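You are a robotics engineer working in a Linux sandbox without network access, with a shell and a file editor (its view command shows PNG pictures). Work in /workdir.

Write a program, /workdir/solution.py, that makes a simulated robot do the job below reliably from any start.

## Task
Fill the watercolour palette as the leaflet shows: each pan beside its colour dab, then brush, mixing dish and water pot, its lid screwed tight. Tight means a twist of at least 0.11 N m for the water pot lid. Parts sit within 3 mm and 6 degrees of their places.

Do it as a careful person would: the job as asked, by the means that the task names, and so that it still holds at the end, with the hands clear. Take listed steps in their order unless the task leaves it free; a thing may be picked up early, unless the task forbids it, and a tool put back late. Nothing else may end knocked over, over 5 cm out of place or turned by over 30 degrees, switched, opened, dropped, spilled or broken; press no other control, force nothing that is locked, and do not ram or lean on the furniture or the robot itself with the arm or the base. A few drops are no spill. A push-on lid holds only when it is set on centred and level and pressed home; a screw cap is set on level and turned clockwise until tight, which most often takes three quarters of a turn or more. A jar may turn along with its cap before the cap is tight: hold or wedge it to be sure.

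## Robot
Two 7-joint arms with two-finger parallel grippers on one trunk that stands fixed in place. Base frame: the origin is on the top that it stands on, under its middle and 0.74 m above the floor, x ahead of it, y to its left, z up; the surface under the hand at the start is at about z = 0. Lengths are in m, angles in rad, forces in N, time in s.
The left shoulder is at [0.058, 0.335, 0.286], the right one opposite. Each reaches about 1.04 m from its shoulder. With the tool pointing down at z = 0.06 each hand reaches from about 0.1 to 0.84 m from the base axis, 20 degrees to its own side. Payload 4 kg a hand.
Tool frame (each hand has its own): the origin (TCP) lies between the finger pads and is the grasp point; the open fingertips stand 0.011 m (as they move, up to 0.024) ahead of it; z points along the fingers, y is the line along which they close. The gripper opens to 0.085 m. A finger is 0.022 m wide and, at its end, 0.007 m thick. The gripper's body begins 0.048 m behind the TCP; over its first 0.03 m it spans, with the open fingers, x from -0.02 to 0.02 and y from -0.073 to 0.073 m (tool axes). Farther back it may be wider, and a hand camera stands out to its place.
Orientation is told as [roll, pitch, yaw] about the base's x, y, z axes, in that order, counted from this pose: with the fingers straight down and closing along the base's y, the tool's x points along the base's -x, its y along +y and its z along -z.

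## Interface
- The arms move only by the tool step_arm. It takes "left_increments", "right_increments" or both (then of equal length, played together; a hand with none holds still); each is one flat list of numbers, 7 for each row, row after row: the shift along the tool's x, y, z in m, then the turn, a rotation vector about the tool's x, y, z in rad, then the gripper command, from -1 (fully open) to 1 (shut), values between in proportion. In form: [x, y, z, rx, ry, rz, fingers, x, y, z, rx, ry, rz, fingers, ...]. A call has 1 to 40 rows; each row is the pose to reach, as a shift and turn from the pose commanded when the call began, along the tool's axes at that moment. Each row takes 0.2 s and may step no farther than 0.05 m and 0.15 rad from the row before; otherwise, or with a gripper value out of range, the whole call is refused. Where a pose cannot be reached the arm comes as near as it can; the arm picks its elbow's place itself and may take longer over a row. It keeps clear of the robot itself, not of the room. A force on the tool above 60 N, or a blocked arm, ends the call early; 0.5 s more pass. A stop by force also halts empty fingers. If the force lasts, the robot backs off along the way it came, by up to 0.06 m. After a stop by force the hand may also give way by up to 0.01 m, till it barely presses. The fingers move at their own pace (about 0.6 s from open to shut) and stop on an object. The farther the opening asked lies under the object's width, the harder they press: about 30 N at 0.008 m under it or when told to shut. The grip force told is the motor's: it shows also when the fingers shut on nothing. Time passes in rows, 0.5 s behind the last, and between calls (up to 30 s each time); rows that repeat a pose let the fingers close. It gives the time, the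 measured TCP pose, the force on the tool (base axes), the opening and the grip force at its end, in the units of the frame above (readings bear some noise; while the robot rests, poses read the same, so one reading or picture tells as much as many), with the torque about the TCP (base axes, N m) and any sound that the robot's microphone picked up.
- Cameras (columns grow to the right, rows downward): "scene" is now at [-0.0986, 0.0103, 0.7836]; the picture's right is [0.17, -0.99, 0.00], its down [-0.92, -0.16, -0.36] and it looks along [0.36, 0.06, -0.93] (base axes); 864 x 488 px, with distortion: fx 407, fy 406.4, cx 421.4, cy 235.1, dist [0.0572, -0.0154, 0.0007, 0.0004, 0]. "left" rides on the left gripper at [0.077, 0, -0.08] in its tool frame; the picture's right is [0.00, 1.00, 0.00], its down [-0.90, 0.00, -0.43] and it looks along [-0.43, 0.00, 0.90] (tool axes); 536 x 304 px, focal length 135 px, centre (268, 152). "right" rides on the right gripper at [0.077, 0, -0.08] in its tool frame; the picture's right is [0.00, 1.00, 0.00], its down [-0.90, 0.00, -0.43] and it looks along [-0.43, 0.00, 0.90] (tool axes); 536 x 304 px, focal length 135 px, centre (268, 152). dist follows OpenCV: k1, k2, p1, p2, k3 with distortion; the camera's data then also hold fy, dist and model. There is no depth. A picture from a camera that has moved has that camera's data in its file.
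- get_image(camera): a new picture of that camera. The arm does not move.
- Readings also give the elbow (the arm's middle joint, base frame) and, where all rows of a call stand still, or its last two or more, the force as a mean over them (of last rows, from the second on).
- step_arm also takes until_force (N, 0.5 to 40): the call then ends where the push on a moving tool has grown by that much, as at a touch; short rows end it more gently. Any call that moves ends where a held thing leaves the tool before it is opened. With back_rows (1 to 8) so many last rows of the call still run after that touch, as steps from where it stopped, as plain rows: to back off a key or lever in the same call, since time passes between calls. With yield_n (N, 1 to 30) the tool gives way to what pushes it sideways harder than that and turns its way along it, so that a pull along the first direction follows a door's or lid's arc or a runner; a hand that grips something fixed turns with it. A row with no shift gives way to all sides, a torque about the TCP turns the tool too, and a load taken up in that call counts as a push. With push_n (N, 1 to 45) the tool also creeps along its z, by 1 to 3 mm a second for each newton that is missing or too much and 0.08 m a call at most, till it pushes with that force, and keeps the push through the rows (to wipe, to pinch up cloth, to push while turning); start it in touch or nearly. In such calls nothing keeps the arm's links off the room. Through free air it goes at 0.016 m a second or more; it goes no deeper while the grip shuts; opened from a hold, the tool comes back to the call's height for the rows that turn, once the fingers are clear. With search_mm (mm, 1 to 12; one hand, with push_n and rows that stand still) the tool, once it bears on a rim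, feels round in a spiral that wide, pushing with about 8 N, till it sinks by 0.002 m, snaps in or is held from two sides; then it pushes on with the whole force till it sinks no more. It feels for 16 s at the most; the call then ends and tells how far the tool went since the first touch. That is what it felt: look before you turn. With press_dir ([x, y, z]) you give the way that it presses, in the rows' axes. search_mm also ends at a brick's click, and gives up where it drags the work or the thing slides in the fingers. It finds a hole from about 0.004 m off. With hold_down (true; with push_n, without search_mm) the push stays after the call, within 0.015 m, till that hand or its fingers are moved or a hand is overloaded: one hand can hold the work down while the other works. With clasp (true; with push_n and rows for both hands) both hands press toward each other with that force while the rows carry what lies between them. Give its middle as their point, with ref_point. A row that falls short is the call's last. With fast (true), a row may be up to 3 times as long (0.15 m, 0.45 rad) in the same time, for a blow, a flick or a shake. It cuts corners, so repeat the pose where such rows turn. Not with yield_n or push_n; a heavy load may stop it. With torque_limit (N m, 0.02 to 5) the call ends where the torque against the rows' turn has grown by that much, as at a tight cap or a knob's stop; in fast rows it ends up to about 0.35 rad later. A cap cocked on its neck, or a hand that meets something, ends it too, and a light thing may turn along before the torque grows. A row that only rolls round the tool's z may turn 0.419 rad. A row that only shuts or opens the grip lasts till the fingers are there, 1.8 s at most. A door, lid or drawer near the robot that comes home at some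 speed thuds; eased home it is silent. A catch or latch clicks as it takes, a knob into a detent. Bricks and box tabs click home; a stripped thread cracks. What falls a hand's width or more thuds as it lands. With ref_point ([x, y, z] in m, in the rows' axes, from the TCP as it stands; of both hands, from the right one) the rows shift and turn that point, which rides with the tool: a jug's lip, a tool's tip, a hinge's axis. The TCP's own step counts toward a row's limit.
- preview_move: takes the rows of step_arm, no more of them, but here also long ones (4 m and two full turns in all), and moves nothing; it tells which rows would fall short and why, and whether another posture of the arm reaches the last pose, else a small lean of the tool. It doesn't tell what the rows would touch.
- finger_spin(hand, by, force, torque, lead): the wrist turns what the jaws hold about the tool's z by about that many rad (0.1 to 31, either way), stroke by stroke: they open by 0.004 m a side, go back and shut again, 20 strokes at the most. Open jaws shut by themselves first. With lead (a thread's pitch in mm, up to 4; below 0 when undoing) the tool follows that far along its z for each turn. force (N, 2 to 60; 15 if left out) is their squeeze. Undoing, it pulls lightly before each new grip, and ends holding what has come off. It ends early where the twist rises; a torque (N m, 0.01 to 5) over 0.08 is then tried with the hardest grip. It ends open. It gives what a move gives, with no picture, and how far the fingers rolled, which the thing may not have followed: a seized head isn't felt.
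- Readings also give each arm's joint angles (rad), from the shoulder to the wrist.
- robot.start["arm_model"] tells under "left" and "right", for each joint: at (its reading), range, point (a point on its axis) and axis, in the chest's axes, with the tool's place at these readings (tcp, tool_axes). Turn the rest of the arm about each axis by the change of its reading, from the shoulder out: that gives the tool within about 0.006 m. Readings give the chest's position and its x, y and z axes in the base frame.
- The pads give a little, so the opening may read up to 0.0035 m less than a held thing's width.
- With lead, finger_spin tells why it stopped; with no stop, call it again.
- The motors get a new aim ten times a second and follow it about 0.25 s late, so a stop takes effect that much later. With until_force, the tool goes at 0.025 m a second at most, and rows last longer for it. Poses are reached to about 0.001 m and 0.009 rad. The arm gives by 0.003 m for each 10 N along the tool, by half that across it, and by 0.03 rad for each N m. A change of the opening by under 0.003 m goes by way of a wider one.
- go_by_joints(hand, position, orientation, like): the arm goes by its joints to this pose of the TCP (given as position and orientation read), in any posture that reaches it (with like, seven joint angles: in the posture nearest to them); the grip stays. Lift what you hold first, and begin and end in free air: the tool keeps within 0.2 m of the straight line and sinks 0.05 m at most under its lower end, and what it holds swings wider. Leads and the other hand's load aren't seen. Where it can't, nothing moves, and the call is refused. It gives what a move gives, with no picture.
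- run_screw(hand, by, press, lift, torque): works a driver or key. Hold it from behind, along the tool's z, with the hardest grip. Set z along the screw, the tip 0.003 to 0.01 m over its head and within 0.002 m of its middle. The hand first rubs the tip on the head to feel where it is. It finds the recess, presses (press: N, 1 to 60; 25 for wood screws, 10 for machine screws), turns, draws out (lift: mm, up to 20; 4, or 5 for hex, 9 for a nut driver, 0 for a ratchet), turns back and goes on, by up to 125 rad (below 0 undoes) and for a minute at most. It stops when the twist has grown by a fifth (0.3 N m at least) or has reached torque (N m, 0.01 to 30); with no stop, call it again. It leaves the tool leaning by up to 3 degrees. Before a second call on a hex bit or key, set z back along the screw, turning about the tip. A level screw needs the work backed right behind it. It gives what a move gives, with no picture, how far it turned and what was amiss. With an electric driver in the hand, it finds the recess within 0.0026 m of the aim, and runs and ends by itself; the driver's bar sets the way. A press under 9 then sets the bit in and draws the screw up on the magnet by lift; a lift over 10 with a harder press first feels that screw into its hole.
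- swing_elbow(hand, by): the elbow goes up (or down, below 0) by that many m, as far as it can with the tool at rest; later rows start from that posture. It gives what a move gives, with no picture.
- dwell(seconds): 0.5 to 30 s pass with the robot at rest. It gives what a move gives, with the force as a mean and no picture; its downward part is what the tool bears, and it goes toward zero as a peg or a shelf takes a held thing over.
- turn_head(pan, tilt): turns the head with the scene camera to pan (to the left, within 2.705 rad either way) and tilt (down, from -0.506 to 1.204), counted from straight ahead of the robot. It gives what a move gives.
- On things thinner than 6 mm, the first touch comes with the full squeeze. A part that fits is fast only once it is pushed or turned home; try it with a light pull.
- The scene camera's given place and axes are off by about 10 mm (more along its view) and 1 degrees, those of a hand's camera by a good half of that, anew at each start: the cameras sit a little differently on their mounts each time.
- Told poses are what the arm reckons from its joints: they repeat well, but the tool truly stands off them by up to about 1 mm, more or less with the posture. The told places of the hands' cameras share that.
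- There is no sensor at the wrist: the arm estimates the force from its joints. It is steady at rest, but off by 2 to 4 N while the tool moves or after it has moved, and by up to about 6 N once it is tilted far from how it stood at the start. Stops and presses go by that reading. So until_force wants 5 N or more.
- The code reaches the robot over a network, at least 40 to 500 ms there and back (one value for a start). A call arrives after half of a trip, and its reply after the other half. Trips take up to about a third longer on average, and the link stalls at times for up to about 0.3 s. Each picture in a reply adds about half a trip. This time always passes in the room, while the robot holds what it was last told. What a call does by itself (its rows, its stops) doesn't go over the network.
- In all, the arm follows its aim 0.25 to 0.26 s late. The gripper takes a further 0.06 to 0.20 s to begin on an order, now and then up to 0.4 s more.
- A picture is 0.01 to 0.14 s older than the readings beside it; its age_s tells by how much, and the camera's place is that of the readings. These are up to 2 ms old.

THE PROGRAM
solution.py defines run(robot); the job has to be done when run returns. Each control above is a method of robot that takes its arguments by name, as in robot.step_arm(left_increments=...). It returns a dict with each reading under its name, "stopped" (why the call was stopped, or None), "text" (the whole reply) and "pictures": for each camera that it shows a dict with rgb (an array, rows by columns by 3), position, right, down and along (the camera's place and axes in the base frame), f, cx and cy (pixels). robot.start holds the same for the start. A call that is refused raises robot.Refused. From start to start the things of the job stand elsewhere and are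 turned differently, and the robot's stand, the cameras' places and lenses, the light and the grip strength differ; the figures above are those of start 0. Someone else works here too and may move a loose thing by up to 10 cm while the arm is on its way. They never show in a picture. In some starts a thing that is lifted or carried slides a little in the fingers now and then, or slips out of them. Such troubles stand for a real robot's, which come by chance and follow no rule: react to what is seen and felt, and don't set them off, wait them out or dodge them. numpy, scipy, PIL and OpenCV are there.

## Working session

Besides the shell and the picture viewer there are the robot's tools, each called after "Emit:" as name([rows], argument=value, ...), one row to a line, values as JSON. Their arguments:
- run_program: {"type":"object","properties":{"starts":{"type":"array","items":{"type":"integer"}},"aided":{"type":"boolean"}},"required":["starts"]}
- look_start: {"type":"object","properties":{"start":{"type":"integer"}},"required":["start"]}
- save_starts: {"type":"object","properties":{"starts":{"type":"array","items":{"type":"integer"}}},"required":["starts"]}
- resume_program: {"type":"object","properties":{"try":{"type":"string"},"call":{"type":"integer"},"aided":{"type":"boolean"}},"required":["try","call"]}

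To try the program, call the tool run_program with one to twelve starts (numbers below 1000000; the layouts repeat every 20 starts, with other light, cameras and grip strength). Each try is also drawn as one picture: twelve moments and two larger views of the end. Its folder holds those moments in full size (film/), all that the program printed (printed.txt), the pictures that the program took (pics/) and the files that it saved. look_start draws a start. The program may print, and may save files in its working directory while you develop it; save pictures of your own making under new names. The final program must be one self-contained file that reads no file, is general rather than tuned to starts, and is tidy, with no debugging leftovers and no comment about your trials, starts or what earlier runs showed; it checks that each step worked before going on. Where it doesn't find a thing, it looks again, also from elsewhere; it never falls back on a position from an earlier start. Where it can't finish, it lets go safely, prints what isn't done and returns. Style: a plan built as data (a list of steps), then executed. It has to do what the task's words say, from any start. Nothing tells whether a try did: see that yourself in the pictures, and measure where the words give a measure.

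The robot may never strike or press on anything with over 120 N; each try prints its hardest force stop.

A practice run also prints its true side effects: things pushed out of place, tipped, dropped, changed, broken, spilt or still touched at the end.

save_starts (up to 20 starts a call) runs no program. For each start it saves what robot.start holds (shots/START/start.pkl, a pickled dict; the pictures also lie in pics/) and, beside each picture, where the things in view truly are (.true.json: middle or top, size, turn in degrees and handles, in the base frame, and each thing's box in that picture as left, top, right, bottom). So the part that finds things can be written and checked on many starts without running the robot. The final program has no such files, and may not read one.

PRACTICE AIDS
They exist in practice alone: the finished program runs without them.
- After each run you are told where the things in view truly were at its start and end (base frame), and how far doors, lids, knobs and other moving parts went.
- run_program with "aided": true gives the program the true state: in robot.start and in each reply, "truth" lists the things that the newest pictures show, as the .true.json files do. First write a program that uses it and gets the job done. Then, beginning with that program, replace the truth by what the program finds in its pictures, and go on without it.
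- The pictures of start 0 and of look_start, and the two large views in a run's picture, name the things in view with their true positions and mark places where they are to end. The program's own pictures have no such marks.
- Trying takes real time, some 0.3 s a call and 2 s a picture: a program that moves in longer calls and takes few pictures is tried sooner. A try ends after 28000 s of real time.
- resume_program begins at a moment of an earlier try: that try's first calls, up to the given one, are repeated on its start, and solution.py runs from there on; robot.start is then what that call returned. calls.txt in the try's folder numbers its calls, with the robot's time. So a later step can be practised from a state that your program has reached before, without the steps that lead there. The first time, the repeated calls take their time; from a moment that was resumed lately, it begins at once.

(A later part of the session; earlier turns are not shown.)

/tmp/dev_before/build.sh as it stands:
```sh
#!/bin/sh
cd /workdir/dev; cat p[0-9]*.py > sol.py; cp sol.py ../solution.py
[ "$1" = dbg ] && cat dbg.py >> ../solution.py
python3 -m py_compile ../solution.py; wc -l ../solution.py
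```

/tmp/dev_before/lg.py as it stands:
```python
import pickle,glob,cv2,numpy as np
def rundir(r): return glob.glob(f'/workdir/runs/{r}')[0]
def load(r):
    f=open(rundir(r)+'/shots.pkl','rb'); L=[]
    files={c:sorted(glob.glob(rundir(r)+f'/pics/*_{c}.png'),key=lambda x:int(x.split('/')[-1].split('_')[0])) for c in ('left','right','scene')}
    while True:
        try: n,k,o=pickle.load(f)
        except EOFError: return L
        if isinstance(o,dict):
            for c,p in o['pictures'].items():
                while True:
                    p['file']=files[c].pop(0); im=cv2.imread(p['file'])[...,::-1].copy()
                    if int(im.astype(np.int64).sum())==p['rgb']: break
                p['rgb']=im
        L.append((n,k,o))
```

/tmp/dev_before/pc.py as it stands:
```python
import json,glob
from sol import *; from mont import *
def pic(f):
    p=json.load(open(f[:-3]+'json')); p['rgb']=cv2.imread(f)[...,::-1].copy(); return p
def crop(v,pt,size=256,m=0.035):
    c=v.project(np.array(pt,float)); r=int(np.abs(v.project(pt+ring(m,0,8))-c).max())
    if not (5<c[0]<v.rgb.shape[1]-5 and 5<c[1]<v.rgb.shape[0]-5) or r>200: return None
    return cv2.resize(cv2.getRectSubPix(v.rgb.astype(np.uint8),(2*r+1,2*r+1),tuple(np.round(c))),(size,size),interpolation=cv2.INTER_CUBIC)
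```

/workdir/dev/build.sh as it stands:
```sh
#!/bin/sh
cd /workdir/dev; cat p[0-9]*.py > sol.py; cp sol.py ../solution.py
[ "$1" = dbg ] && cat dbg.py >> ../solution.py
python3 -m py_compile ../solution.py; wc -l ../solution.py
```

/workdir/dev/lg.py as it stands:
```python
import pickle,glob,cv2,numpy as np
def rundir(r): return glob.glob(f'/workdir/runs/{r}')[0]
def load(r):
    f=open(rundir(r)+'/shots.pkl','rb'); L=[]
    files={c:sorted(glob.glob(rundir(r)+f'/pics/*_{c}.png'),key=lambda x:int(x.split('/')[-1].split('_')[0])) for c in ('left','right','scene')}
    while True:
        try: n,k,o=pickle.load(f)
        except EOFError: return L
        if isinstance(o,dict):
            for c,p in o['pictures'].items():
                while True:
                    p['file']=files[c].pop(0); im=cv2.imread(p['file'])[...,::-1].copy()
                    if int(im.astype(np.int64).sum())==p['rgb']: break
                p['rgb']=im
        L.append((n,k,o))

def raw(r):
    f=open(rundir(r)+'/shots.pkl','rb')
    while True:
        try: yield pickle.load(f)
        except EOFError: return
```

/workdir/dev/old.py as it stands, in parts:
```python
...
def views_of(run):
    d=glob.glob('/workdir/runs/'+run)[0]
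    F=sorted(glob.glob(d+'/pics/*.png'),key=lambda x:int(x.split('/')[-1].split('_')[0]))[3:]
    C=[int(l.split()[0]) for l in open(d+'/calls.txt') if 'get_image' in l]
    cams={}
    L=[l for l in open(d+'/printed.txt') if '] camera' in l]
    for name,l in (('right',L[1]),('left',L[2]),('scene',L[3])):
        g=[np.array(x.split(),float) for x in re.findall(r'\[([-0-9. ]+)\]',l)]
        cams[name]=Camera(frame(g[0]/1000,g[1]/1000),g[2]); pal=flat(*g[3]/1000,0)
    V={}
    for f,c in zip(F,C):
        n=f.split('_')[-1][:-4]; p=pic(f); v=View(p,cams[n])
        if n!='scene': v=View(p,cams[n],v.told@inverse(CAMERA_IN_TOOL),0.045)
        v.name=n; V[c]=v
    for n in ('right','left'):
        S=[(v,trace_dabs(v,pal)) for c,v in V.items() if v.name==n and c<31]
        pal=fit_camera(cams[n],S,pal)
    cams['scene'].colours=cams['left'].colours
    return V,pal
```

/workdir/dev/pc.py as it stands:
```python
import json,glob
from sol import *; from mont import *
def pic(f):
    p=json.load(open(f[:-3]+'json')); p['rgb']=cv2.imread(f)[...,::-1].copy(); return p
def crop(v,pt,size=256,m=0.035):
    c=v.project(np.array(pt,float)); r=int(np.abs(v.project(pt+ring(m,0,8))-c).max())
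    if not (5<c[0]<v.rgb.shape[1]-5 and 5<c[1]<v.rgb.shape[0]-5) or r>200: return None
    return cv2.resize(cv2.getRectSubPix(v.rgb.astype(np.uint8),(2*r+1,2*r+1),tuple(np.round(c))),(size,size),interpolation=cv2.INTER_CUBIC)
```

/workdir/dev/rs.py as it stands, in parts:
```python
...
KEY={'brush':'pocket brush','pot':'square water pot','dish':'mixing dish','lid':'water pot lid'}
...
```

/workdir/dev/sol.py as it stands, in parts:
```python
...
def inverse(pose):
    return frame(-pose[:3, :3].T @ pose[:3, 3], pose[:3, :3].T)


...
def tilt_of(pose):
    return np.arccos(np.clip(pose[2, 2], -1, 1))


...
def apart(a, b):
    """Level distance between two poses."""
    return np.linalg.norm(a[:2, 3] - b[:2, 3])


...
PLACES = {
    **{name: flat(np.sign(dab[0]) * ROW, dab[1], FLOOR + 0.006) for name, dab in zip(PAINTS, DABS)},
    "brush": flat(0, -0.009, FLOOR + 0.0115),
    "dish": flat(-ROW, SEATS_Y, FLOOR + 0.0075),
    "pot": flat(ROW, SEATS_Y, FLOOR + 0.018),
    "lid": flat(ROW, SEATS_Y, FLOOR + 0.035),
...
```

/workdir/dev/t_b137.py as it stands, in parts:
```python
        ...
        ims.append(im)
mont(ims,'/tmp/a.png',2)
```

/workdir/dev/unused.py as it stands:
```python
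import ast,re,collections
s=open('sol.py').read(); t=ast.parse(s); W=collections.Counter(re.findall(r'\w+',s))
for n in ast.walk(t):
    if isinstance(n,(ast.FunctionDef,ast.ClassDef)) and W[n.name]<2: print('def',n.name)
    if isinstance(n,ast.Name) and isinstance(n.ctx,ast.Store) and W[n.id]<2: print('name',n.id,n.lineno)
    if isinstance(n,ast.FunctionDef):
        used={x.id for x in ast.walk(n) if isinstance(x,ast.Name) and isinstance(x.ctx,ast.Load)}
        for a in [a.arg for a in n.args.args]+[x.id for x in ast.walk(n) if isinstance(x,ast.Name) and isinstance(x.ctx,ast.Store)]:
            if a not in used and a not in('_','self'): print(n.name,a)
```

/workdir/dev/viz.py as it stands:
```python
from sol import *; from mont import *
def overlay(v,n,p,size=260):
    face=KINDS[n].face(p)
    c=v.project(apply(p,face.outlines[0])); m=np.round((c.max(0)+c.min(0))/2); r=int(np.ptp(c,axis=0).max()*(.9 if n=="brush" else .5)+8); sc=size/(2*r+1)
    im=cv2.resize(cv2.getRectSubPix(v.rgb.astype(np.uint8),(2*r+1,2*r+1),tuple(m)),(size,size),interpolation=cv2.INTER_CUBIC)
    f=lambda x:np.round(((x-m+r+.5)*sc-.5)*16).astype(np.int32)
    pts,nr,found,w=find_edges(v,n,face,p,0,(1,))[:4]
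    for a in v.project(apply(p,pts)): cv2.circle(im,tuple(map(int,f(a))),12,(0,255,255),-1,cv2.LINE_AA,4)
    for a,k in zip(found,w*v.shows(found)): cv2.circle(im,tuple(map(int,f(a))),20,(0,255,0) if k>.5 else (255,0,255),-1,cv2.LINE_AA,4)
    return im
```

```bash
cd /workdir/dev; cat > t_zs.py <<'E'
from rs import *
import sys,os,collections
D=collections.defaultdict(list)
for s in sorted(os.listdir('../runs')):
    if s<'017': continue
    try: L=list(raw(s))
    except Exception as e: continue
    C=[]
    for n,k,o in L:
        if n[0]!='#':
            if isinstance(o,dict): C.append(o)
            continue
        if n=='#measure' and k['result'] is not None:
            p=k['result'][0]; nm=k['name']; pl=k['palette']@PLACES[nm]
            if apart(p,pl)>.008: continue
            t=C[k['calls'][-1]].get('truth') or []; t=t['things'] if isinstance(t,dict) else t
            t=[x for x in t if x['name']==KEY.get(nm,'paint pan') and np.linalg.norm(x['centre']-pl[:3,3])<.0024 and (x['tilt']<4 or nm=='brush')]
            if t: off=inverse(pl)@p; D[nm if nm in KEY else 'pan'].append((off[2,3]*1000,np.hypot(*off[:2,3])*1000,np.degrees(tilt_of(off)),k['result'][1]*100))
for n,v in D.items(): print(n,len(v)); print(np.percentile(v,[0,1,5,50,95,99,100],axis=0).T)
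E
./py t_zs.py
```

```text
pan 2625
[[-4.  -1.5 -1.1 -0.5  0.3  2.5  3.6]
 [ 0.   0.1  0.1  0.5  1.1  2.3  4.1]
 [ 0.   0.1  0.3  1.4  6.7 15.3 22.9]
 [ 0.   0.   0.   6.6 20.1 30.3 48.1]]
brush 269
[[-1.4  0.2  0.8  2.   4.1  4.4  4.5]
 [ 0.   0.1  0.3  0.6  1.4  1.6  2.2]
 [ 0.   0.   0.1  1.4  2.7  3.4  4.4]
 [ 5.5  7.6 10.1 16.6 29.4 34.6 39.7]]
dish 157
[[-1.9 -1.1 -0.9 -0.3  0.5  0.7  0.7]
 [ 0.   0.1  0.2  0.5  1.2  1.4  1.9]
 [ 0.   0.1  0.2  0.7  1.6  3.2  6.1]
 [ 2.3  4.8  7.7 14.8 24.7 29.4 37.2]]
pot 84
[[-2.  -1.6 -1.1 -0.6  0.1  0.8  1. ]
 [ 0.1  0.1  0.2  0.7  1.3  1.5  1.6]
 [ 0.7  1.1  1.6  3.6  6.3  8.3  9.6]
 [ 8.2  9.4 11.9 19.6 36.2 38.5 39.3]]
lid 152
[[-4.  -2.4 -1.9 -1.2 -0.6 -0.3 -0.1]
 [ 0.1  0.3  0.5  0.9  1.5  1.9  2.1]
 [ 0.3  0.5  0.8  3.   9.5 14.2 20.1]
 [ 5.3  5.5  7.6 15.2 26.5 30.3 32.3]]
```

```bash
cd /workdir/dev; ./build.sh; python3 unused.py; awk 'length>120' ../solution.py | wc -l; tail -3 ../solution.py
```

```text
2118 ../solution.py
def run
0
            print("Not done:", "; ".join(" ".join(step) for step in PLAN[index:]))
            return
    print("The palette is filled and the lid is tight.")
```

Emit:
run_program(starts=[200,201,202,203,204,205,206,207,208,209,210,211])

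```text
start 200: the program ran to its end; ended at 821 s after 451 calls; force stops 0; side effects: none; picture: runs/026_start200/film.png
truly, at the start (base frame, m): paint pan middle [0.43, 0.336, 0.012], turned -93.0 degrees; paint pan middle [0.147, 0.206, 0.006], turned -37.0 degrees; paint pan middle [0.173, -0.171, 0.006], turned -28.0 degrees; paint pan middle [0.363, 0.323, 0.012], turned -126.0 degrees; paint pan middle [0.217, -0.302, 0.012], turned 134.0 degrees; paint pan middle [0.304, 0.289, 0.012], turned 5.0 degrees; paint pan middle [0.418, 0.233, 0.012], turned -33.0 degrees; paint pan middle [0.177, 0.344, 0.006], turned 3.0 degrees; paint pan middle [0.234, -0.252, 0.012], turned -139.0 degrees; paint pan middle [0.344, 0.38, 0.012], turned 81.0 degrees; paint pan middle [0.401, 0.426, 0.012], turned -72.0 degrees; pocket brush middle [0.413, -0.235, 0.018], turned -90.0 degrees; square water pot middle [0.333, -0.15, 0.024], turned -90.0 degrees; mixing dish middle [0.366, -0.301, 0.014], turned -81.0 degrees; water pot lid middle [0.333, -0.222, 0.012], turned -90.0 degrees; paint parts board middle [0.33, -0.225, 0.01], turned -90.0 degrees
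truly, at the end (base frame, m): paint pan middle [0.341, 0.145, 0.024], turned -90.0 degrees; paint pan middle [0.341, 0.122, 0.024], turned -90.0 degrees; paint pan middle [0.341, 0.098, 0.024], turned -90.0 degrees; paint pan middle [0.341, 0.075, 0.024], turned 90.0 degrees; paint pan middle [0.341, 0.052, 0.024], turned 90.0 degrees; paint pan middle [0.341, 0.028, 0.024], turned 90.0 degrees; paint pan middle [0.279, 0.145, 0.024], turned -90.0 degrees; paint pan middle [0.279, 0.121, 0.024], turned -90.0 degrees; paint pan middle [0.279, 0.098, 0.024], turned 90.0 degrees; paint pan middle [0.279, 0.075, 0.024], turned -90.0 degrees; paint pan middle [0.279, 0.052, 0.024], turned 90.0 degrees; paint pan middle [0.279, 0.028, 0.024], turned -90.0 degrees; pocket brush middle [0.31, 0.078, 0.03], turned -90.0 degrees; square water pot middle [0.342, -0.027, 0.036], turned -90.0 degrees; mixing dish middle [0.278, -0.028, 0.026], turned -75.0 degrees; water pot lid middle [0.342, -0.027, 0.053], turned 99.0 degrees
put orange: the fingers did not close on it
put orange: it is not where it was thought to be
put ochre: stopped in row 10 (left hand): the held thing left the tool; the commanded pose is now the measured one
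The palette is filled and the lid is tight.

start 201: the program ran to its end; ended at 764 s after 418 calls; force stops 0; side effects: none; picture: runs/026_start201/film.png
truly, at the start (base frame, m): paint pan middle [0.431, 0.247, 0.012], turned 90.0 degrees; paint pan middle [0.2, 0.155, 0.01], turned 95.0 degrees; paint pan middle [0.168, -0.25, 0.006], turned -178.0 degrees; paint pan middle [0.352, 0.197, 0.012], turned -109.0 degrees; paint pan middle [0.065, 0.232, 0.006], turned 21.0 degrees; paint pan middle [0.376, -0.504, 0.006], turned 64.0 degrees; paint pan middle [0.289, 0.175, 0.012], turned -68.0 degrees; paint pan middle [0.433, 0.174, 0.012], turned -23.0 degrees; paint pan middle [0.192, 0.214, 0.006], turned -85.0 degrees; paint pan middle [0.228, -0.34, 0.012], turned -165.0 degrees; paint pan middle [0.296, 0.297, 0.012], turned -119.0 degrees; paint pan middle [0.376, 0.303, 0.012], turned 159.0 degrees; pocket brush middle [0.427, -0.324, 0.018], turned -92.0 degrees; square water pot middle [0.326, -0.252, 0.024], turned 10.0 degrees; mixing dish middle [0.345, -0.383, 0.014], turned -92.0 degrees; water pot lid middle [0.382, -0.308, 0.012], turned 26.0 degrees
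truly, at the end (base frame, m): paint pan middle [0.341, 0.044, 0.024], turned 90.0 degrees; paint pan middle [0.341, 0.021, 0.024], turned 90.0 degrees; paint pan middle [0.341, -0.002, 0.024], turned 91.0 degrees; paint pan middle [0.341, -0.025, 0.024], turned 90.0 degrees; paint pan middle [0.341, -0.049, 0.024], turned 91.0 degrees; paint pan middle [0.341, -0.072, 0.024], turned 90.0 degrees; paint pan middle [0.279, 0.044, 0.024], turned -90.0 degrees; paint pan middle [0.279, 0.022, 0.024], turned -90.0 degrees; paint pan middle [0.279, -0.002, 0.024], turned -90.0 degrees; paint pan middle [0.279, -0.025, 0.024], turned -90.0 degrees; paint pan middle [0.279, -0.048, 0.024], turned 90.0 degrees; paint pan middle [0.279, -0.072, 0.024], turned 90.0 degrees; pocket brush middle [0.31, -0.022, 0.03], turned -90.0 degrees; square water pot middle [0.342, -0.127, 0.036], turned 0.0 degrees; mixing dish middle [0.279, -0.127, 0.026], turned -34.0 degrees; water pot lid middle [0.342, -0.127, 0.053], turned -129.0 degrees
put green: it is not where it was thought to be
The palette is filled and the lid is tight.

start 202: the program ran to its end; ended at 840 s after 475 calls; force stops 0; side effects: none; picture: runs/026_start202/film.png
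truly, at the start (base frame, m): paint pan middle [0.425, 0.321, 0.012], turned -65.0 degrees; paint pan middle [0.197, 0.326, 0.006], turned 2.0 degrees; paint pan middle [0.271, -0.178, 0.012], turned -137.0 degrees; paint pan middle [0.346, 0.339, 0.012], turned 70.0 degrees; paint pan middle [0.28, 0.388, 0.012], turned 55.0 degrees; paint pan middle [0.13, -0.278, 0.006], turned -116.0 degrees; paint pan middle [0.381, 0.292, 0.012], turned 165.0 degrees; paint pan middle [0.457, 0.272, 0.011], turned 53.0 degrees; paint pan middle [0.253, 0.318, 0.012], turned -79.0 degrees; paint pan middle [0.136, -0.131, 0.006], turned -118.0 degrees; paint pan middle [0.329, 0.393, 0.012], turned -94.0 degrees; paint pan middle [0.586, 0.396, 0.006], turned 13.0 degrees; pocket brush middle [0.42, -0.236, 0.018], turned -91.0 degrees; square water pot middle [0.379, -0.166, 0.024], turned 16.0 degrees; mixing dish middle [0.355, -0.32, 0.014], turned 25.0 degrees; water pot lid middle [0.292, -0.234, 0.012], turned 128.0 degrees
truly, at the end (base frame, m): paint pan middle [0.341, 0.145, 0.024], turned -90.0 degrees; paint pan middle [0.34, 0.122, 0.024], turned -90.0 degrees; paint pan middle [0.341, 0.099, 0.024], turned -90.0 degrees; paint pan middle [0.341, 0.074, 0.024], turned -90.0 degrees; paint pan middle [0.34, 0.052, 0.024], turned 90.0 degrees; paint pan middle [0.341, 0.028, 0.024], turned 90.0 degrees; paint pan middle [0.279, 0.144, 0.024], turned 90.0 degrees; paint pan middle [0.278, 0.121, 0.024], turned 90.0 degrees; paint pan middle [0.278, 0.099, 0.024], turned -90.0 degrees; paint pan middle [0.278, 0.075, 0.024], turned -90.0 degrees; paint pan middle [0.278, 0.052, 0.024], turned -91.0 degrees; paint pan middle [0.278, 0.028, 0.024], turned -90.0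 degrees; pocket brush middle [0.31, 0.078, 0.03], turned -90.0 degrees; square water pot middle [0.342, -0.027, 0.036], turned 0.0 degrees; mixing dish middle [0.278, -0.027, 0.026], turned 74.0 degrees; water pot lid middle [0.342, -0.027, 0.053], turned -43.0 degrees
put black: stopped in row 14 (left hand): the held thing left the tool; the commanded pose is now the measured one
The palette is filled and the lid is tight.

start 203: the program ran to its end; ended at 826 s after 402 calls; force stops 0; side effects: none; picture: runs/026_start203/film.png
truly, at the start (base frame, m): paint pan middle [0.532, 0.283, 0.006], turned 27.0 degrees; paint pan middle [0.286, 0.196, 0.012], turned -38.0 degrees; paint pan middle [0.142, -0.155, 0.006], turned 80.0 degrees; paint pan middle [0.331, 0.297, 0.012], turned -179.0 degrees; paint pan middle [0.229, 0.319, 0.012], turned 161.0 degrees; paint pan middle [0.26, -0.356, 0.012], turned 32.0 degrees; paint pan middle [0.371, 0.239, 0.012], turned 2.0 degrees; paint pan middle [0.449, 0.184, 0.012], turned 58.0 degrees; paint pan middle [0.28, 0.252, 0.012], turned -18.0 degrees; paint pan middle [0.256, -0.281, 0.012], turned -118.0 degrees; paint pan middle [0.367, 0.382, 0.012], turned -136.0 degrees; paint pan middle [0.605, 0.285, 0.006], turned 138.0 degrees; pocket brush middle [0.418, -0.287, 0.018], turned -95.0 degrees; square water pot middle [0.345, -0.196, 0.024], turned -95.0 degrees; mixing dish middle [0.312, -0.337, 0.014], turned 175.0 degrees; water pot lid middle [0.357, -0.253, 0.012], turned 177.0 degrees
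truly, at the end (base frame, m): paint pan middle [0.341, 0.095, 0.024], turned 90.0 degrees; paint pan middle [0.341, 0.072, 0.024], turned -90.0 degrees; paint pan middle [0.341, 0.048, 0.024], turned 90.0 degrees; paint pan middle [0.341, 0.025, 0.024], turned -90.0 degrees; paint pan middle [0.341, 0.002, 0.024], turned 90.0 degrees; paint pan middle [0.341, -0.022, 0.024], turned 90.0 degrees; paint pan middle [0.279, 0.095, 0.024], turned 90.0 degrees; paint pan middle [0.279, 0.072, 0.024], turned -90.0 degrees; paint pan middle [0.279, 0.049, 0.024], turned -90.0 degrees; paint pan middle [0.278, 0.025, 0.024], turned -90.0 degrees; paint pan middle [0.279, 0.002, 0.024], turned -90.0 degrees; paint pan middle [0.279, -0.021, 0.024], turned 90.0 degrees; pocket brush middle [0.31, 0.027, 0.03], turned -90.0 degrees; square water pot middle [0.342, -0.077, 0.036], turned -89.0 degrees; mixing dish middle [0.278, -0.077, 0.026], turned 159.0 degrees; water pot lid middle [0.342, -0.077, 0.053], turned 6.0 degrees
The palette is filled and the lid is tight.

start 204: the program ran to its end; ended at 874 s after 459 calls; force stops 0; side effects: none; picture: runs/026_start204/film.png
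truly, at the start (base frame, m): paint pan middle [0.426, 0.277, 0.006], turned 114.0 degrees; paint pan middle [0.099, 0.22, 0.006], turned -2.0 degrees; paint pan middle [0.216, -0.205, 0.012], turned 24.0 degrees; paint pan middle [0.339, 0.325, 0.012], turned -35.0 degrees; paint pan middle [0.173, 0.421, 0.012], turned -63.0 degrees; paint pan middle [0.15, -0.286, 0.01], turned 140.0 degrees; paint pan middle [0.303, 0.231, 0.012], turned -164.0 degrees; paint pan middle [0.358, 0.253, 0.012], turned -99.0 degrees; paint pan middle [0.228, 0.346, 0.012], turned 134.0 degrees; paint pan middle [0.078, -0.163, 0.006], turned -123.0 degrees; paint pan middle [0.282, 0.376, 0.012], turned -96.0 degrees; paint pan middle [0.416, 0.366, 0.009], turned 65.0 degrees; pocket brush middle [0.365, -0.247, 0.018], turned -88.0 degrees; square water pot middle [0.313, -0.141, 0.024], turned 171.0 degrees; mixing dish middle [0.304, -0.311, 0.014], turned -4.0 degrees; water pot lid middle [0.285, -0.237, 0.012], turned -88.0 degrees
truly, at the end (base frame, m): paint pan middle [0.291, 0.145, 0.024], turned 90.0 degrees; paint pan middle [0.291, 0.121, 0.024], turned 90.0 degrees; paint pan middle [0.291, 0.099, 0.024], turned 90.0 degrees; paint pan middle [0.291, 0.075, 0.024], turned -90.0 degrees; paint pan middle [0.291, 0.052, 0.024], turned -90.0 degrees; paint pan middle [0.291, 0.029, 0.024], turned 90.0 degrees; paint pan middle [0.229, 0.145, 0.024], turned 90.0 degrees; paint pan middle [0.229, 0.122, 0.024], turned -90.0 degrees; paint pan middle [0.228, 0.099, 0.024], turned 90.0 degrees; paint pan middle [0.228, 0.075, 0.024], turned 90.0 degrees; paint pan middle [0.229, 0.052, 0.024], turned -90.0 degrees; paint pan middle [0.229, 0.029, 0.024], turned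 -90.0 degrees; pocket brush middle [0.26, 0.078, 0.03], turned -90.0 degrees; square water pot middle [0.292, -0.027, 0.036], turned -179.0 degrees; mixing dish middle [0.229, -0.027, 0.026], turned 7.0 degrees; water pot lid middle [0.292, -0.027, 0.053], turned 101.0 degrees
put brown: the fingers did not close on it
put brown: it is not where it was thought to be
put brown: it is not where it was thought to be
The palette is filled and the lid is tight.

start 205: the program ran to its end; ended at 883 s after 473 calls; force stops 0; side effects: none; picture: runs/026_start205/film.png
truly, at the start (base frame, m): paint pan middle [0.388, 0.433, 0.012], turned 46.0 degrees; paint pan middle [0.21, 0.25, 0.006], turned -168.0 degrees; paint pan middle [0.141, -0.081, 0.006], turned 134.0 degrees; paint pan middle [0.305, 0.399, 0.012], turned -59.0 degrees; paint pan middle [0.079, -0.108, 0.006], turned 159.0 degrees; paint pan middle [0.274, 0.324, 0.012], turned 78.0 degrees; paint pan middle [0.444, 0.361, 0.012], turned -134.0 degrees; paint pan middle [0.254, 0.377, 0.012], turned -134.0 degrees; paint pan middle [0.193, -0.123, 0.009], turned 139.0 degrees; paint pan middle [0.323, 0.518, 0.012], turned -60.0 degrees; paint pan middle [0.433, 0.476, 0.012], turned -73.0 degrees; pocket brush middle [0.413, -0.135, 0.018], turned -90.0 degrees; square water pot middle [0.282, -0.059, 0.024], turned 33.0 degrees; mixing dish middle [0.29, -0.293, 0.008], turned -113.0 degrees; water pot lid middle [0.301, -0.147, 0.012], turned -46.0 degrees; paint parts board middle [0.33, 0.425, 0.005], turned -90.0 degrees
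truly, at the end (base frame, m): paint pan middle [0.341, 0.245, 0.024], turned -91.0 degrees; paint pan middle [0.341, 0.222, 0.024], turned 90.0 degrees; paint pan middle [0.341, 0.198, 0.024], turned 90.0 degrees; paint pan middle [0.341, 0.175, 0.024], turned -90.0 degrees; paint pan middle [0.341, 0.151, 0.024], turned -90.0 degrees; paint pan middle [0.341, 0.128, 0.024], turned 90.0 degrees; paint pan middle [0.279, 0.245, 0.024], turned 90.0 degrees; paint pan middle [0.279, 0.222, 0.024], turned -90.0 degrees; paint pan middle [0.279, 0.198, 0.024], turned 90.0 degrees; paint pan middle [0.279, 0.175, 0.024], turned 90.0 degrees; paint pan middle [0.279, 0.152, 0.024], turned -90.0 degrees; paint pan middle [0.279, 0.129, 0.024], turned -90.0 degrees; pocket brush middle [0.31, 0.177, 0.03], turned -90.0 degrees; square water pot middle [0.342, 0.073, 0.036], turned 2.0 degrees; mixing dish middle [0.278, 0.073, 0.026], turned -67.0 degrees; water pot lid middle [0.342, 0.073, 0.053], turned 147.0 degrees
put pink: stopped in row 8 (left hand): the held thing left the tool; the commanded pose is now the measured one
put dish: it is not where it was thought to be
put dish: it is not where it was thought to be
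put dish: it is not where it was thought to be
The palette is filled and the lid is tight.

start 206: the program ran to its end; ended at 1014 s after 485 calls; force stops 0; side effects: none; picture: runs/026_start206/film.png
truly, at the start (base frame, m): paint pan middle [0.446, 0.397, 0.012], turned -162.0 degrees; paint pan middle [0.164, 0.288, 0.006], turned -29.0 degrees; paint pan middle [0.177, -0.022, 0.006], turned -174.0 degrees; paint pan middle [0.341, 0.429, 0.012], turned 30.0 degrees; paint pan middle [0.271, -0.287, 0.006], turned -76.0 degrees; paint pan middle [0.32, 0.309, 0.012], turned 92.0 degrees; paint pan middle [0.389, 0.313, 0.012], turned -174.0 degrees; paint pan middle [0.153, 0.419, 0.006], turned 80.0 degrees; paint pan middle [0.18, -0.118, 0.006], turned -94.0 degrees; paint pan middle [0.284, 0.475, 0.012], turned 117.0 degrees; paint pan middle [0.387, 0.47, 0.012], turned -174.0 degrees; pocket brush middle [0.416, -0.126, 0.018], turned -89.0 degrees; square water pot middle [0.355, -0.027, 0.024], turned -113.0 degrees; mixing dish middle [0.408, -0.3, 0.008], turned 64.0 degrees; water pot lid middle [0.307, -0.142, 0.012], turned -162.0 degrees; watercolour palette middle [0.31, 0.15, 0.016], turned -90.0 degrees
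truly, at the end (base frame, m): paint pan middle [0.341, 0.244, 0.024], turned 90.0 degrees; paint pan middle [0.341, 0.222, 0.024], turned -90.0 degrees; paint pan middle [0.341, 0.198, 0.024], turned -90.0 degrees; paint pan middle [0.341, 0.174, 0.024], turned -90.0 degrees; paint pan middle [0.341, 0.151, 0.024], turned 90.0 degrees; paint pan middle [0.341, 0.128, 0.024], turned -90.0 degrees; paint pan middle [0.279, 0.245, 0.024], turned 90.0 degrees; paint pan middle [0.279, 0.221, 0.024], turned -90.0 degrees; paint pan middle [0.279, 0.198, 0.024], turned -90.0 degrees; paint pan middle [0.279, 0.175, 0.024], turned -90.0 degrees; paint pan middle [0.279, 0.151, 0.024], turned 90.0 degrees; paint pan middle [0.278, 0.128, 0.024], turned 90.0 degrees; pocket brush middle [0.309, 0.177, 0.03], turned -90.0 degrees; square water pot middle [0.342, 0.073, 0.036], turned -90.0 degrees; mixing dish middle [0.278, 0.073, 0.026], turned 116.0 degrees; water pot lid middle [0.342, 0.073, 0.053], turned 33.0 degrees
put ochre: it is not where it was thought to be
put ochre: it is not where it was thought to be
The palette is filled and the lid is tight.

start 207: the program ran to its end; ended at 708 s after 389 calls; force stops 0; side effects: none; picture: runs/026_start207/film.png
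truly, at the start (base frame, m): paint pan middle [0.463, 0.214, 0.012], turned -104.0 degrees; paint pan middle [0.209, 0.127, 0.01], turned 134.0 degrees; paint pan middle [0.241, -0.223, 0.012], turned 1.0 degrees; paint pan middle [0.311, 0.207, 0.012], turned 50.0 degrees; paint pan middle [0.104, 0.218, 0.006], turned 165.0 degrees; paint pan middle [0.312, -0.405, 0.012], turned 19.0 degrees; paint pan middle [0.377, 0.112, 0.012], turned 77.0 degrees; paint pan middle [0.456, 0.154, 0.012], turned -101.0 degrees; paint pan middle [0.266, 0.247, 0.012], turned 112.0 degrees; paint pan middle [0.184, -0.241, 0.006], turned 45.0 degrees; paint pan middle [0.351, 0.314, 0.012], turned 63.0 degrees; paint pan middle [0.46, 0.302, 0.012], turned -1.0 degrees; pocket brush middle [0.439, -0.322, 0.018], turned -90.0 degrees; square water pot middle [0.359, -0.237, 0.024], turned -90.0 degrees; mixing dish middle [0.359, -0.384, 0.014], turned -90.0 degrees; water pot lid middle [0.36, -0.293, 0.012], turned -93.0 degrees
truly, at the end (base frame, m): paint pan middle [0.341, 0.045, 0.024], turned -90.0 degrees; paint pan middle [0.341, 0.021, 0.024], turned 90.0 degrees; paint pan middle [0.341, -0.002, 0.024], turned 90.0 degrees; paint pan middle [0.341, -0.025, 0.024], turned 90.0 degrees; paint pan middle [0.341, -0.048, 0.024], turned 90.0 degrees; paint pan middle [0.341, -0.072, 0.024], turned 90.0 degrees; paint pan middle [0.279, 0.045, 0.024], turned 90.0 degrees; paint pan middle [0.278, 0.021, 0.024], turned 90.0 degrees; paint pan middle [0.278, -0.002, 0.024], turned 90.0 degrees; paint pan middle [0.279, -0.025, 0.024], turned 91.0 degrees; paint pan middle [0.279, -0.049, 0.024], turned -90.0 degrees; paint pan middle [0.279, -0.071, 0.024], turned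 -90.0 degrees; pocket brush middle [0.31, -0.023, 0.03], turned -90.0 degrees; square water pot middle [0.342, -0.127, 0.036], turned -90.0 degrees; mixing dish middle [0.278, -0.127, 0.026], turned -45.0 degrees; water pot lid middle [0.342, -0.127, 0.053], turned 112.0 degrees
The palette is filled and the lid is tight.

start 208: the program ran to its end; ended at 714 s after 370 calls; force stops 0; side effects: none; picture: runs/026_start208/film.png
truly, at the start (base frame, m): paint pan middle [0.441, 0.32, 0.012], turned -23.0 degrees; paint pan middle [0.221, 0.284, 0.012], turned -132.0 degrees; paint pan middle [0.304, -0.164, 0.012], turned 115.0 degrees; paint pan middle [0.33, 0.325, 0.012], turned -81.0 degrees; paint pan middle [0.262, 0.383, 0.012], turned 52.0 degrees; paint pan middle [0.119, -0.195, 0.006], turned -85.0 degrees; paint pan middle [0.376, 0.288, 0.012], turned 81.0 degrees; paint pan middle [0.431, 0.139, 0.006], turned 172.0 degrees; paint pan middle [0.252, 0.325, 0.012], turned -81.0 degrees; paint pan middle [0.201, -0.195, 0.006], turned -142.0 degrees; paint pan middle [0.323, 0.408, 0.012], turned -2.0 degrees; paint pan middle [0.519, 0.368, 0.006], turned -15.0 degrees; pocket brush middle [0.426, -0.266, 0.018], turned -95.0 degrees; square water pot middle [0.385, -0.17, 0.024], turned 39.0 degrees; mixing dish middle [0.357, -0.306, 0.014], turned 87.0 degrees; water pot lid middle [0.348, -0.245, 0.012], turned -95.0 degrees
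truly, at the end (base frame, m): paint pan middle [0.342, 0.145, 0.024], turned -90.0 degrees; paint pan middle [0.341, 0.121, 0.024], turned 90.0 degrees; paint pan middle [0.341, 0.099, 0.024], turned 90.0 degrees; paint pan middle [0.342, 0.075, 0.024], turned 90.0 degrees; paint pan middle [0.341, 0.051, 0.024], turned 90.0 degrees; paint pan middle [0.341, 0.028, 0.024], turned -90.0 degrees; paint pan middle [0.279, 0.145, 0.024], turned -90.0 degrees; paint pan middle [0.279, 0.121, 0.024], turned -90.0 degrees; paint pan middle [0.279, 0.099, 0.024], turned 90.0 degrees; paint pan middle [0.279, 0.075, 0.024], turned -90.0 degrees; paint pan middle [0.279, 0.052, 0.024], turned -90.0 degrees; paint pan middle [0.279, 0.029, 0.024], turned -90.0 degrees; pocket brush middle [0.311, 0.078, 0.03], turned -90.0 degrees; square water pot middle [0.342, -0.027, 0.036], turned 91.0 degrees; mixing dish middle [0.279, -0.027, 0.026], turned 94.0 degrees; water pot lid middle [0.342, -0.027, 0.053], turned 101.0 degrees
The palette is filled and the lid is tight.

start 209: the program ran to its end; ended at 847 s after 432 calls; force stops 0; side effects: none; picture: runs/026_start209/film.png
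truly, at the start (base frame, m): paint pan middle [0.408, 0.425, 0.012], turned -93.0 degrees; paint pan middle [0.195, 0.303, 0.006], turned 1.0 degrees; paint pan middle [0.225, -0.083, 0.012], turned -149.0 degrees; paint pan middle [0.277, 0.419, 0.012], turned -165.0 degrees; paint pan middle [0.088, -0.146, 0.006], turned 179.0 degrees; paint pan middle [0.269, 0.341, 0.012], turned 172.0 degrees; paint pan middle [0.442, 0.379, 0.012], turned 139.0 degrees; paint pan middle [0.22, -0.177, 0.012], turned 67.0 degrees; paint pan middle [0.31, 0.485, 0.012], turned -101.0 degrees; paint pan middle [0.386, 0.478, 0.012], turned 120.0 degrees; pocket brush middle [0.415, -0.154, 0.018], turned -84.0 degrees; square water pot middle [0.314, -0.061, 0.024], turned 133.0 degrees; mixing dish middle [0.366, -0.237, 0.014], turned -156.0 degrees; water pot lid middle [0.374, -0.139, 0.012], turned -2.0 degrees; paint parts board middle [0.33, 0.425, 0.005], turned -90.0 degrees; palette leaflet middle [0.592, 0.044, 0.133], turned -88.0 degrees
truly, at the end (base frame, m): paint pan middle [0.341, 0.244, 0.024], turned -90.0 degrees; paint pan middle [0.341, 0.221, 0.024], turned -90.0 degrees; paint pan middle [0.341, 0.198, 0.024], turned 90.0 degrees; paint pan middle [0.341, 0.175, 0.024], turned 89.0 degrees; paint pan middle [0.341, 0.152, 0.024], turned 90.0 degrees; paint pan middle [0.341, 0.129, 0.024], turned -90.0 degrees; paint pan middle [0.279, 0.245, 0.024], turned 90.0 degrees; paint pan middle [0.279, 0.221, 0.024], turned 90.0 degrees; paint pan middle [0.279, 0.198, 0.024], turned 89.0 degrees; paint pan middle [0.278, 0.175, 0.024], turned 90.0 degrees; paint pan middle [0.279, 0.152, 0.024], turned -91.0 degrees; paint pan middle [0.279, 0.129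, 0.024], turned 90.0 degrees; pocket brush middle [0.309, 0.176, 0.03], turned -90.0 degrees; square water pot middle [0.342, 0.073, 0.036], turned -179.0 degrees; mixing dish middle [0.278, 0.073, 0.026], turned -142.0 degrees; water pot lid middle [0.342, 0.073, 0.053], turned -161.0 degrees
put yellow: it is not where it was thought to be
The palette is filled and the lid is tight.

start 210: the program ran to its end; ended at 789 s after 425 calls; force stops 0; side effects: none; picture: runs/026_start210/film.png
truly, at the start (base frame, m): paint pan middle [0.402, 0.284, 0.012], turned 176.0 degrees; paint pan middle [0.127, 0.238, 0.006], turned 94.0 degrees; paint pan middle [0.149, -0.095, 0.006], turned -11.0 degrees; paint pan middle [0.327, 0.295, 0.012], turned 90.0 degrees; paint pan middle [0.275, 0.465, 0.006], turned 72.0 degrees; paint pan middle [0.152, -0.349, 0.006], turned 141.0 degrees; paint pan middle [0.292, 0.227, 0.012], turned 108.0 degrees; paint pan middle [0.368, 0.234, 0.012], turned -160.0 degrees; paint pan middle [0.213, 0.305, 0.012], turned -75.0 degrees; paint pan middle [0.242, -0.181, 0.012], turned -180.0 degrees; paint pan middle [0.355, 0.385, 0.012], turned -81.0 degrees; paint pan middle [0.463, 0.406, 0.006], turned -167.0 degrees; pocket brush middle [0.413, -0.235, 0.018], turned -90.0 degrees; square water pot middle [0.333, -0.15, 0.024], turned -90.0 degrees; mixing dish middle [0.264, -0.305, 0.014], turned 41.0 degrees; water pot lid middle [0.339, -0.207, 0.012], turned 171.0 degrees
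truly, at the end (base frame, m): paint pan middle [0.341, 0.145, 0.024], turned -90.0 degrees; paint pan middle [0.341, 0.122, 0.024], turned 90.0 degrees; paint pan middle [0.341, 0.098, 0.024], turned 90.0 degrees; paint pan middle [0.341, 0.075, 0.024], turned -90.0 degrees; paint pan middle [0.341, 0.051, 0.024], turned 90.0 degrees; paint pan middle [0.341, 0.029, 0.024], turned 90.0 degrees; paint pan middle [0.279, 0.145, 0.024], turned 90.0 degrees; paint pan middle [0.279, 0.121, 0.024], turned -90.0 degrees; paint pan middle [0.279, 0.098, 0.024], turned -90.0 degrees; paint pan middle [0.279, 0.075, 0.024], turned 90.0 degrees; paint pan middle [0.279, 0.052, 0.024], turned -90.0 degrees; paint pan middle [0.279, 0.029, 0.024], turned 90.0 degrees; pocket brush middle [0.31, 0.078, 0.03], turned -90.0 degrees; square water pot middle [0.342, -0.027, 0.036], turned -90.0 degrees; mixing dish middle [0.279, -0.027, 0.026], turned 47.0 degrees; water pot lid middle [0.342, -0.027, 0.053], turned 7.0 degrees
The palette is filled and the lid is tight.

start 211: the program ran to its end; ended at 798 s after 418 calls; force stops 0; side effects: none; picture: runs/026_start211/film.png
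truly, at the start (base frame, m): paint pan middle [0.337, 0.386, 0.012], turned 51.0 degrees; paint pan middle [0.156, 0.255, 0.011], turned 38.0 degrees; paint pan middle [0.164, -0.109, 0.012], turned -75.0 degrees; paint pan middle [0.278, 0.362, 0.012], turned -78.0 degrees; paint pan middle [0.038, 0.45, 0.006], turned -119.0 degrees; paint pan middle [0.054, -0.21, 0.006], turned -130.0 degrees; paint pan middle [0.255, 0.285, 0.012], turned 13.0 degrees; paint pan middle [0.329, 0.277, 0.012], turned -47.0 degrees; paint pan middle [0.147, 0.301, 0.01], turned 76.0 degrees; paint pan middle [0.228, -0.208, 0.012], turned 160.0 degrees; paint pan middle [0.227, 0.415, 0.012], turned 74.0 degrees; paint pan middle [0.353, 0.438, 0.012], turned -90.0 degrees; pocket brush middle [0.363, -0.185, 0.018], turned -90.0 degrees; square water pot middle [0.278, -0.084, 0.024], turned 48.0 degrees; mixing dish middle [0.429, -0.386, 0.008], turned 34.0 degrees; water pot lid middle [0.291, -0.153, 0.012], turned 156.0 degrees
truly, at the end (base frame, m): paint pan middle [0.29, 0.195, 0.024], turned 90.0 degrees; paint pan middle [0.291, 0.172, 0.024], turned -89.0 degrees; paint pan middle [0.291, 0.148, 0.024], turned -90.0 degrees; paint pan middle [0.291, 0.125, 0.024], turned 90.0 degrees; paint pan middle [0.291, 0.101, 0.024], turned 90.0 degrees; paint pan middle [0.291, 0.078, 0.024], turned 90.0 degrees; paint pan middle [0.228, 0.195, 0.024], turned -90.0 degrees; paint pan middle [0.229, 0.171, 0.024], turned -90.0 degrees; paint pan middle [0.229, 0.149, 0.024], turned 90.0 degrees; paint pan middle [0.229, 0.125, 0.024], turned 90.0 degrees; paint pan middle [0.228, 0.101, 0.024], turned 90.0 degrees; paint pan middle [0.229, 0.078, 0.024], turned 90.0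 degrees; pocket brush middle [0.26, 0.128, 0.03], turned -90.0 degrees; square water pot middle [0.292, 0.023, 0.036], turned 0.0 degrees; mixing dish middle [0.228, 0.022, 0.026], turned 114.0 degrees; water pot lid middle [0.292, 0.023, 0.053], turned 3.0 degrees
The palette is filled and the lid is tight.
```

```bash
cd /workdir; cp solution.py dev/solution_026.py; ls runs/026_start200 runs/026_start200/film; ls runs/026_start200/pics | tail -4; python3 -c "
from PIL import Image; import glob
for f in sorted(glob.glob('runs/026_start200/film/*'))[-3:]: print(f, Image.open(f).size)"
```

```text
runs/026_start200:
calls.txt
film
film.png
pics
printed.txt
solution.py

runs/026_start200/film:
00_0s.png
01_23s.png
02_68s.png
03_104s.png
04_132s.png
05_189s.png
06_236s.png
07_330s.png
08_415s.png
09_517s.png
10_714s.png
11_821s.png
494_left.json
494_left.png
496_left.json
496_left.png
runs/026_start200/film/09_517s.png (640, 400)
runs/026_start200/film/10_714s.png (640, 400)
runs/026_start200/film/11_821s.png (640, 400)
```

View /workdir/runs/026_start205/film.png

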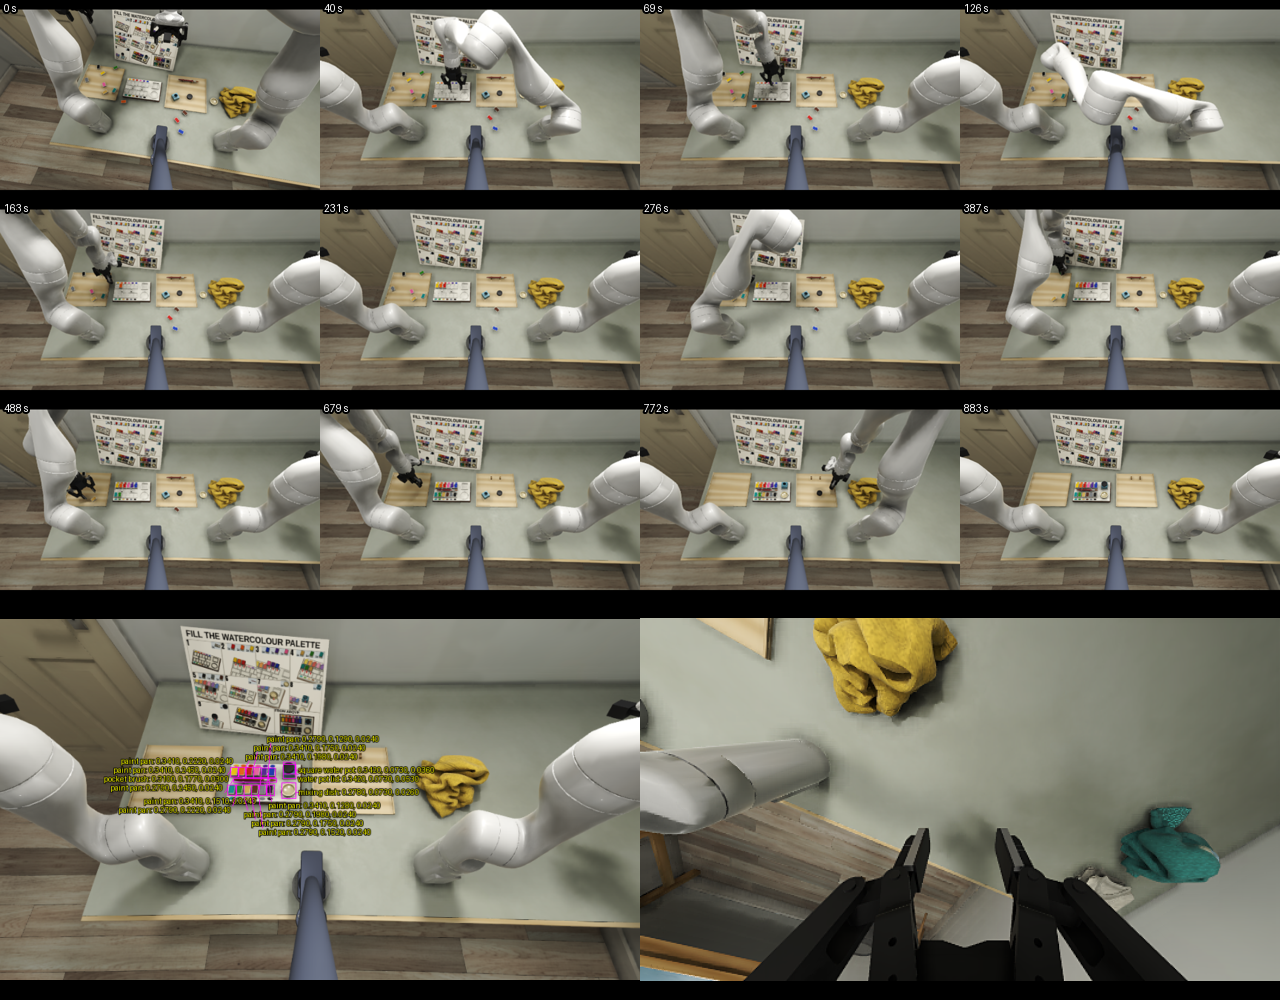

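```bash
cd /workdir; cat > dev/ends.py <<'E'
import sys,glob,cv2,numpy as np
ims=[]
for d in sorted(glob.glob(f'/workdir/runs/{sys.argv[1]}_*')):
    f=sorted(glob.glob(d+'/pics/*.png'),key=lambda x:int(x.split('/')[-1].split('_')[0]))[-1]
    im=cv2.imread(f); h=cv2.cvtColor(im,cv2.COLOR_BGR2HSV)
    m=((h[...,0]>118)&(h[...,0]<172)&(h[...,1]>90)&(h[...,2]>40)).astype(np.float32)
    m=cv2.GaussianBlur(m,(0,0),10); y,x=np.unravel_index(m.argmax(),m.shape)
    c=cv2.resize(cv2.getRectSubPix(im,(270,230),(float(x),float(y))),None,fx=1.4,fy=1.4,interpolation=cv2.INTER_CUBIC)
    cv2.putText(c,d.split('start')[-1],(4,18),0,.6,(0,255,255),2); ims.append(c)
while len(ims)%4: ims.append(ims[0]*0)
cv2.imwrite('/tmp/a.png',np.vstack([np.hstack(ims[i:i+4]) for i in range(0,len(ims),4)]))
E
python3 dev/ends.py 026; for r in runs/026_*; do echo "$r $(grep -c finger_spin $r/calls.txt) $(grep finger_spin $r/calls.txt | tail -1 | cut -c1-200)"; done; grep -il "blocked\|leant" runs/026_*/calls.txt runs/026_*/printed.txt
```

```text
runs/026_start200 1 436 795.4 s finger_spin
runs/026_start201 1 403 739.8 s finger_spin
runs/026_start202 1 460 813.0 s finger_spin
runs/026_start203 1 387 789.8 s finger_spin
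runs/026_start204 1 444 841.5 s finger_spin
runs/026_start205 1 447 829.9 s finger_spin
runs/026_start206 1 467 975.3 s finger_spin
runs/026_start207 1 374 680.9 s finger_spin
runs/026_start208 1 355 684.5 s finger_spin
runs/026_start209 1 417 813.4 s finger_spin
runs/026_start210 1 410 760.4 s finger_spin
runs/026_start211 1 403 774.3 s finger_spin
```

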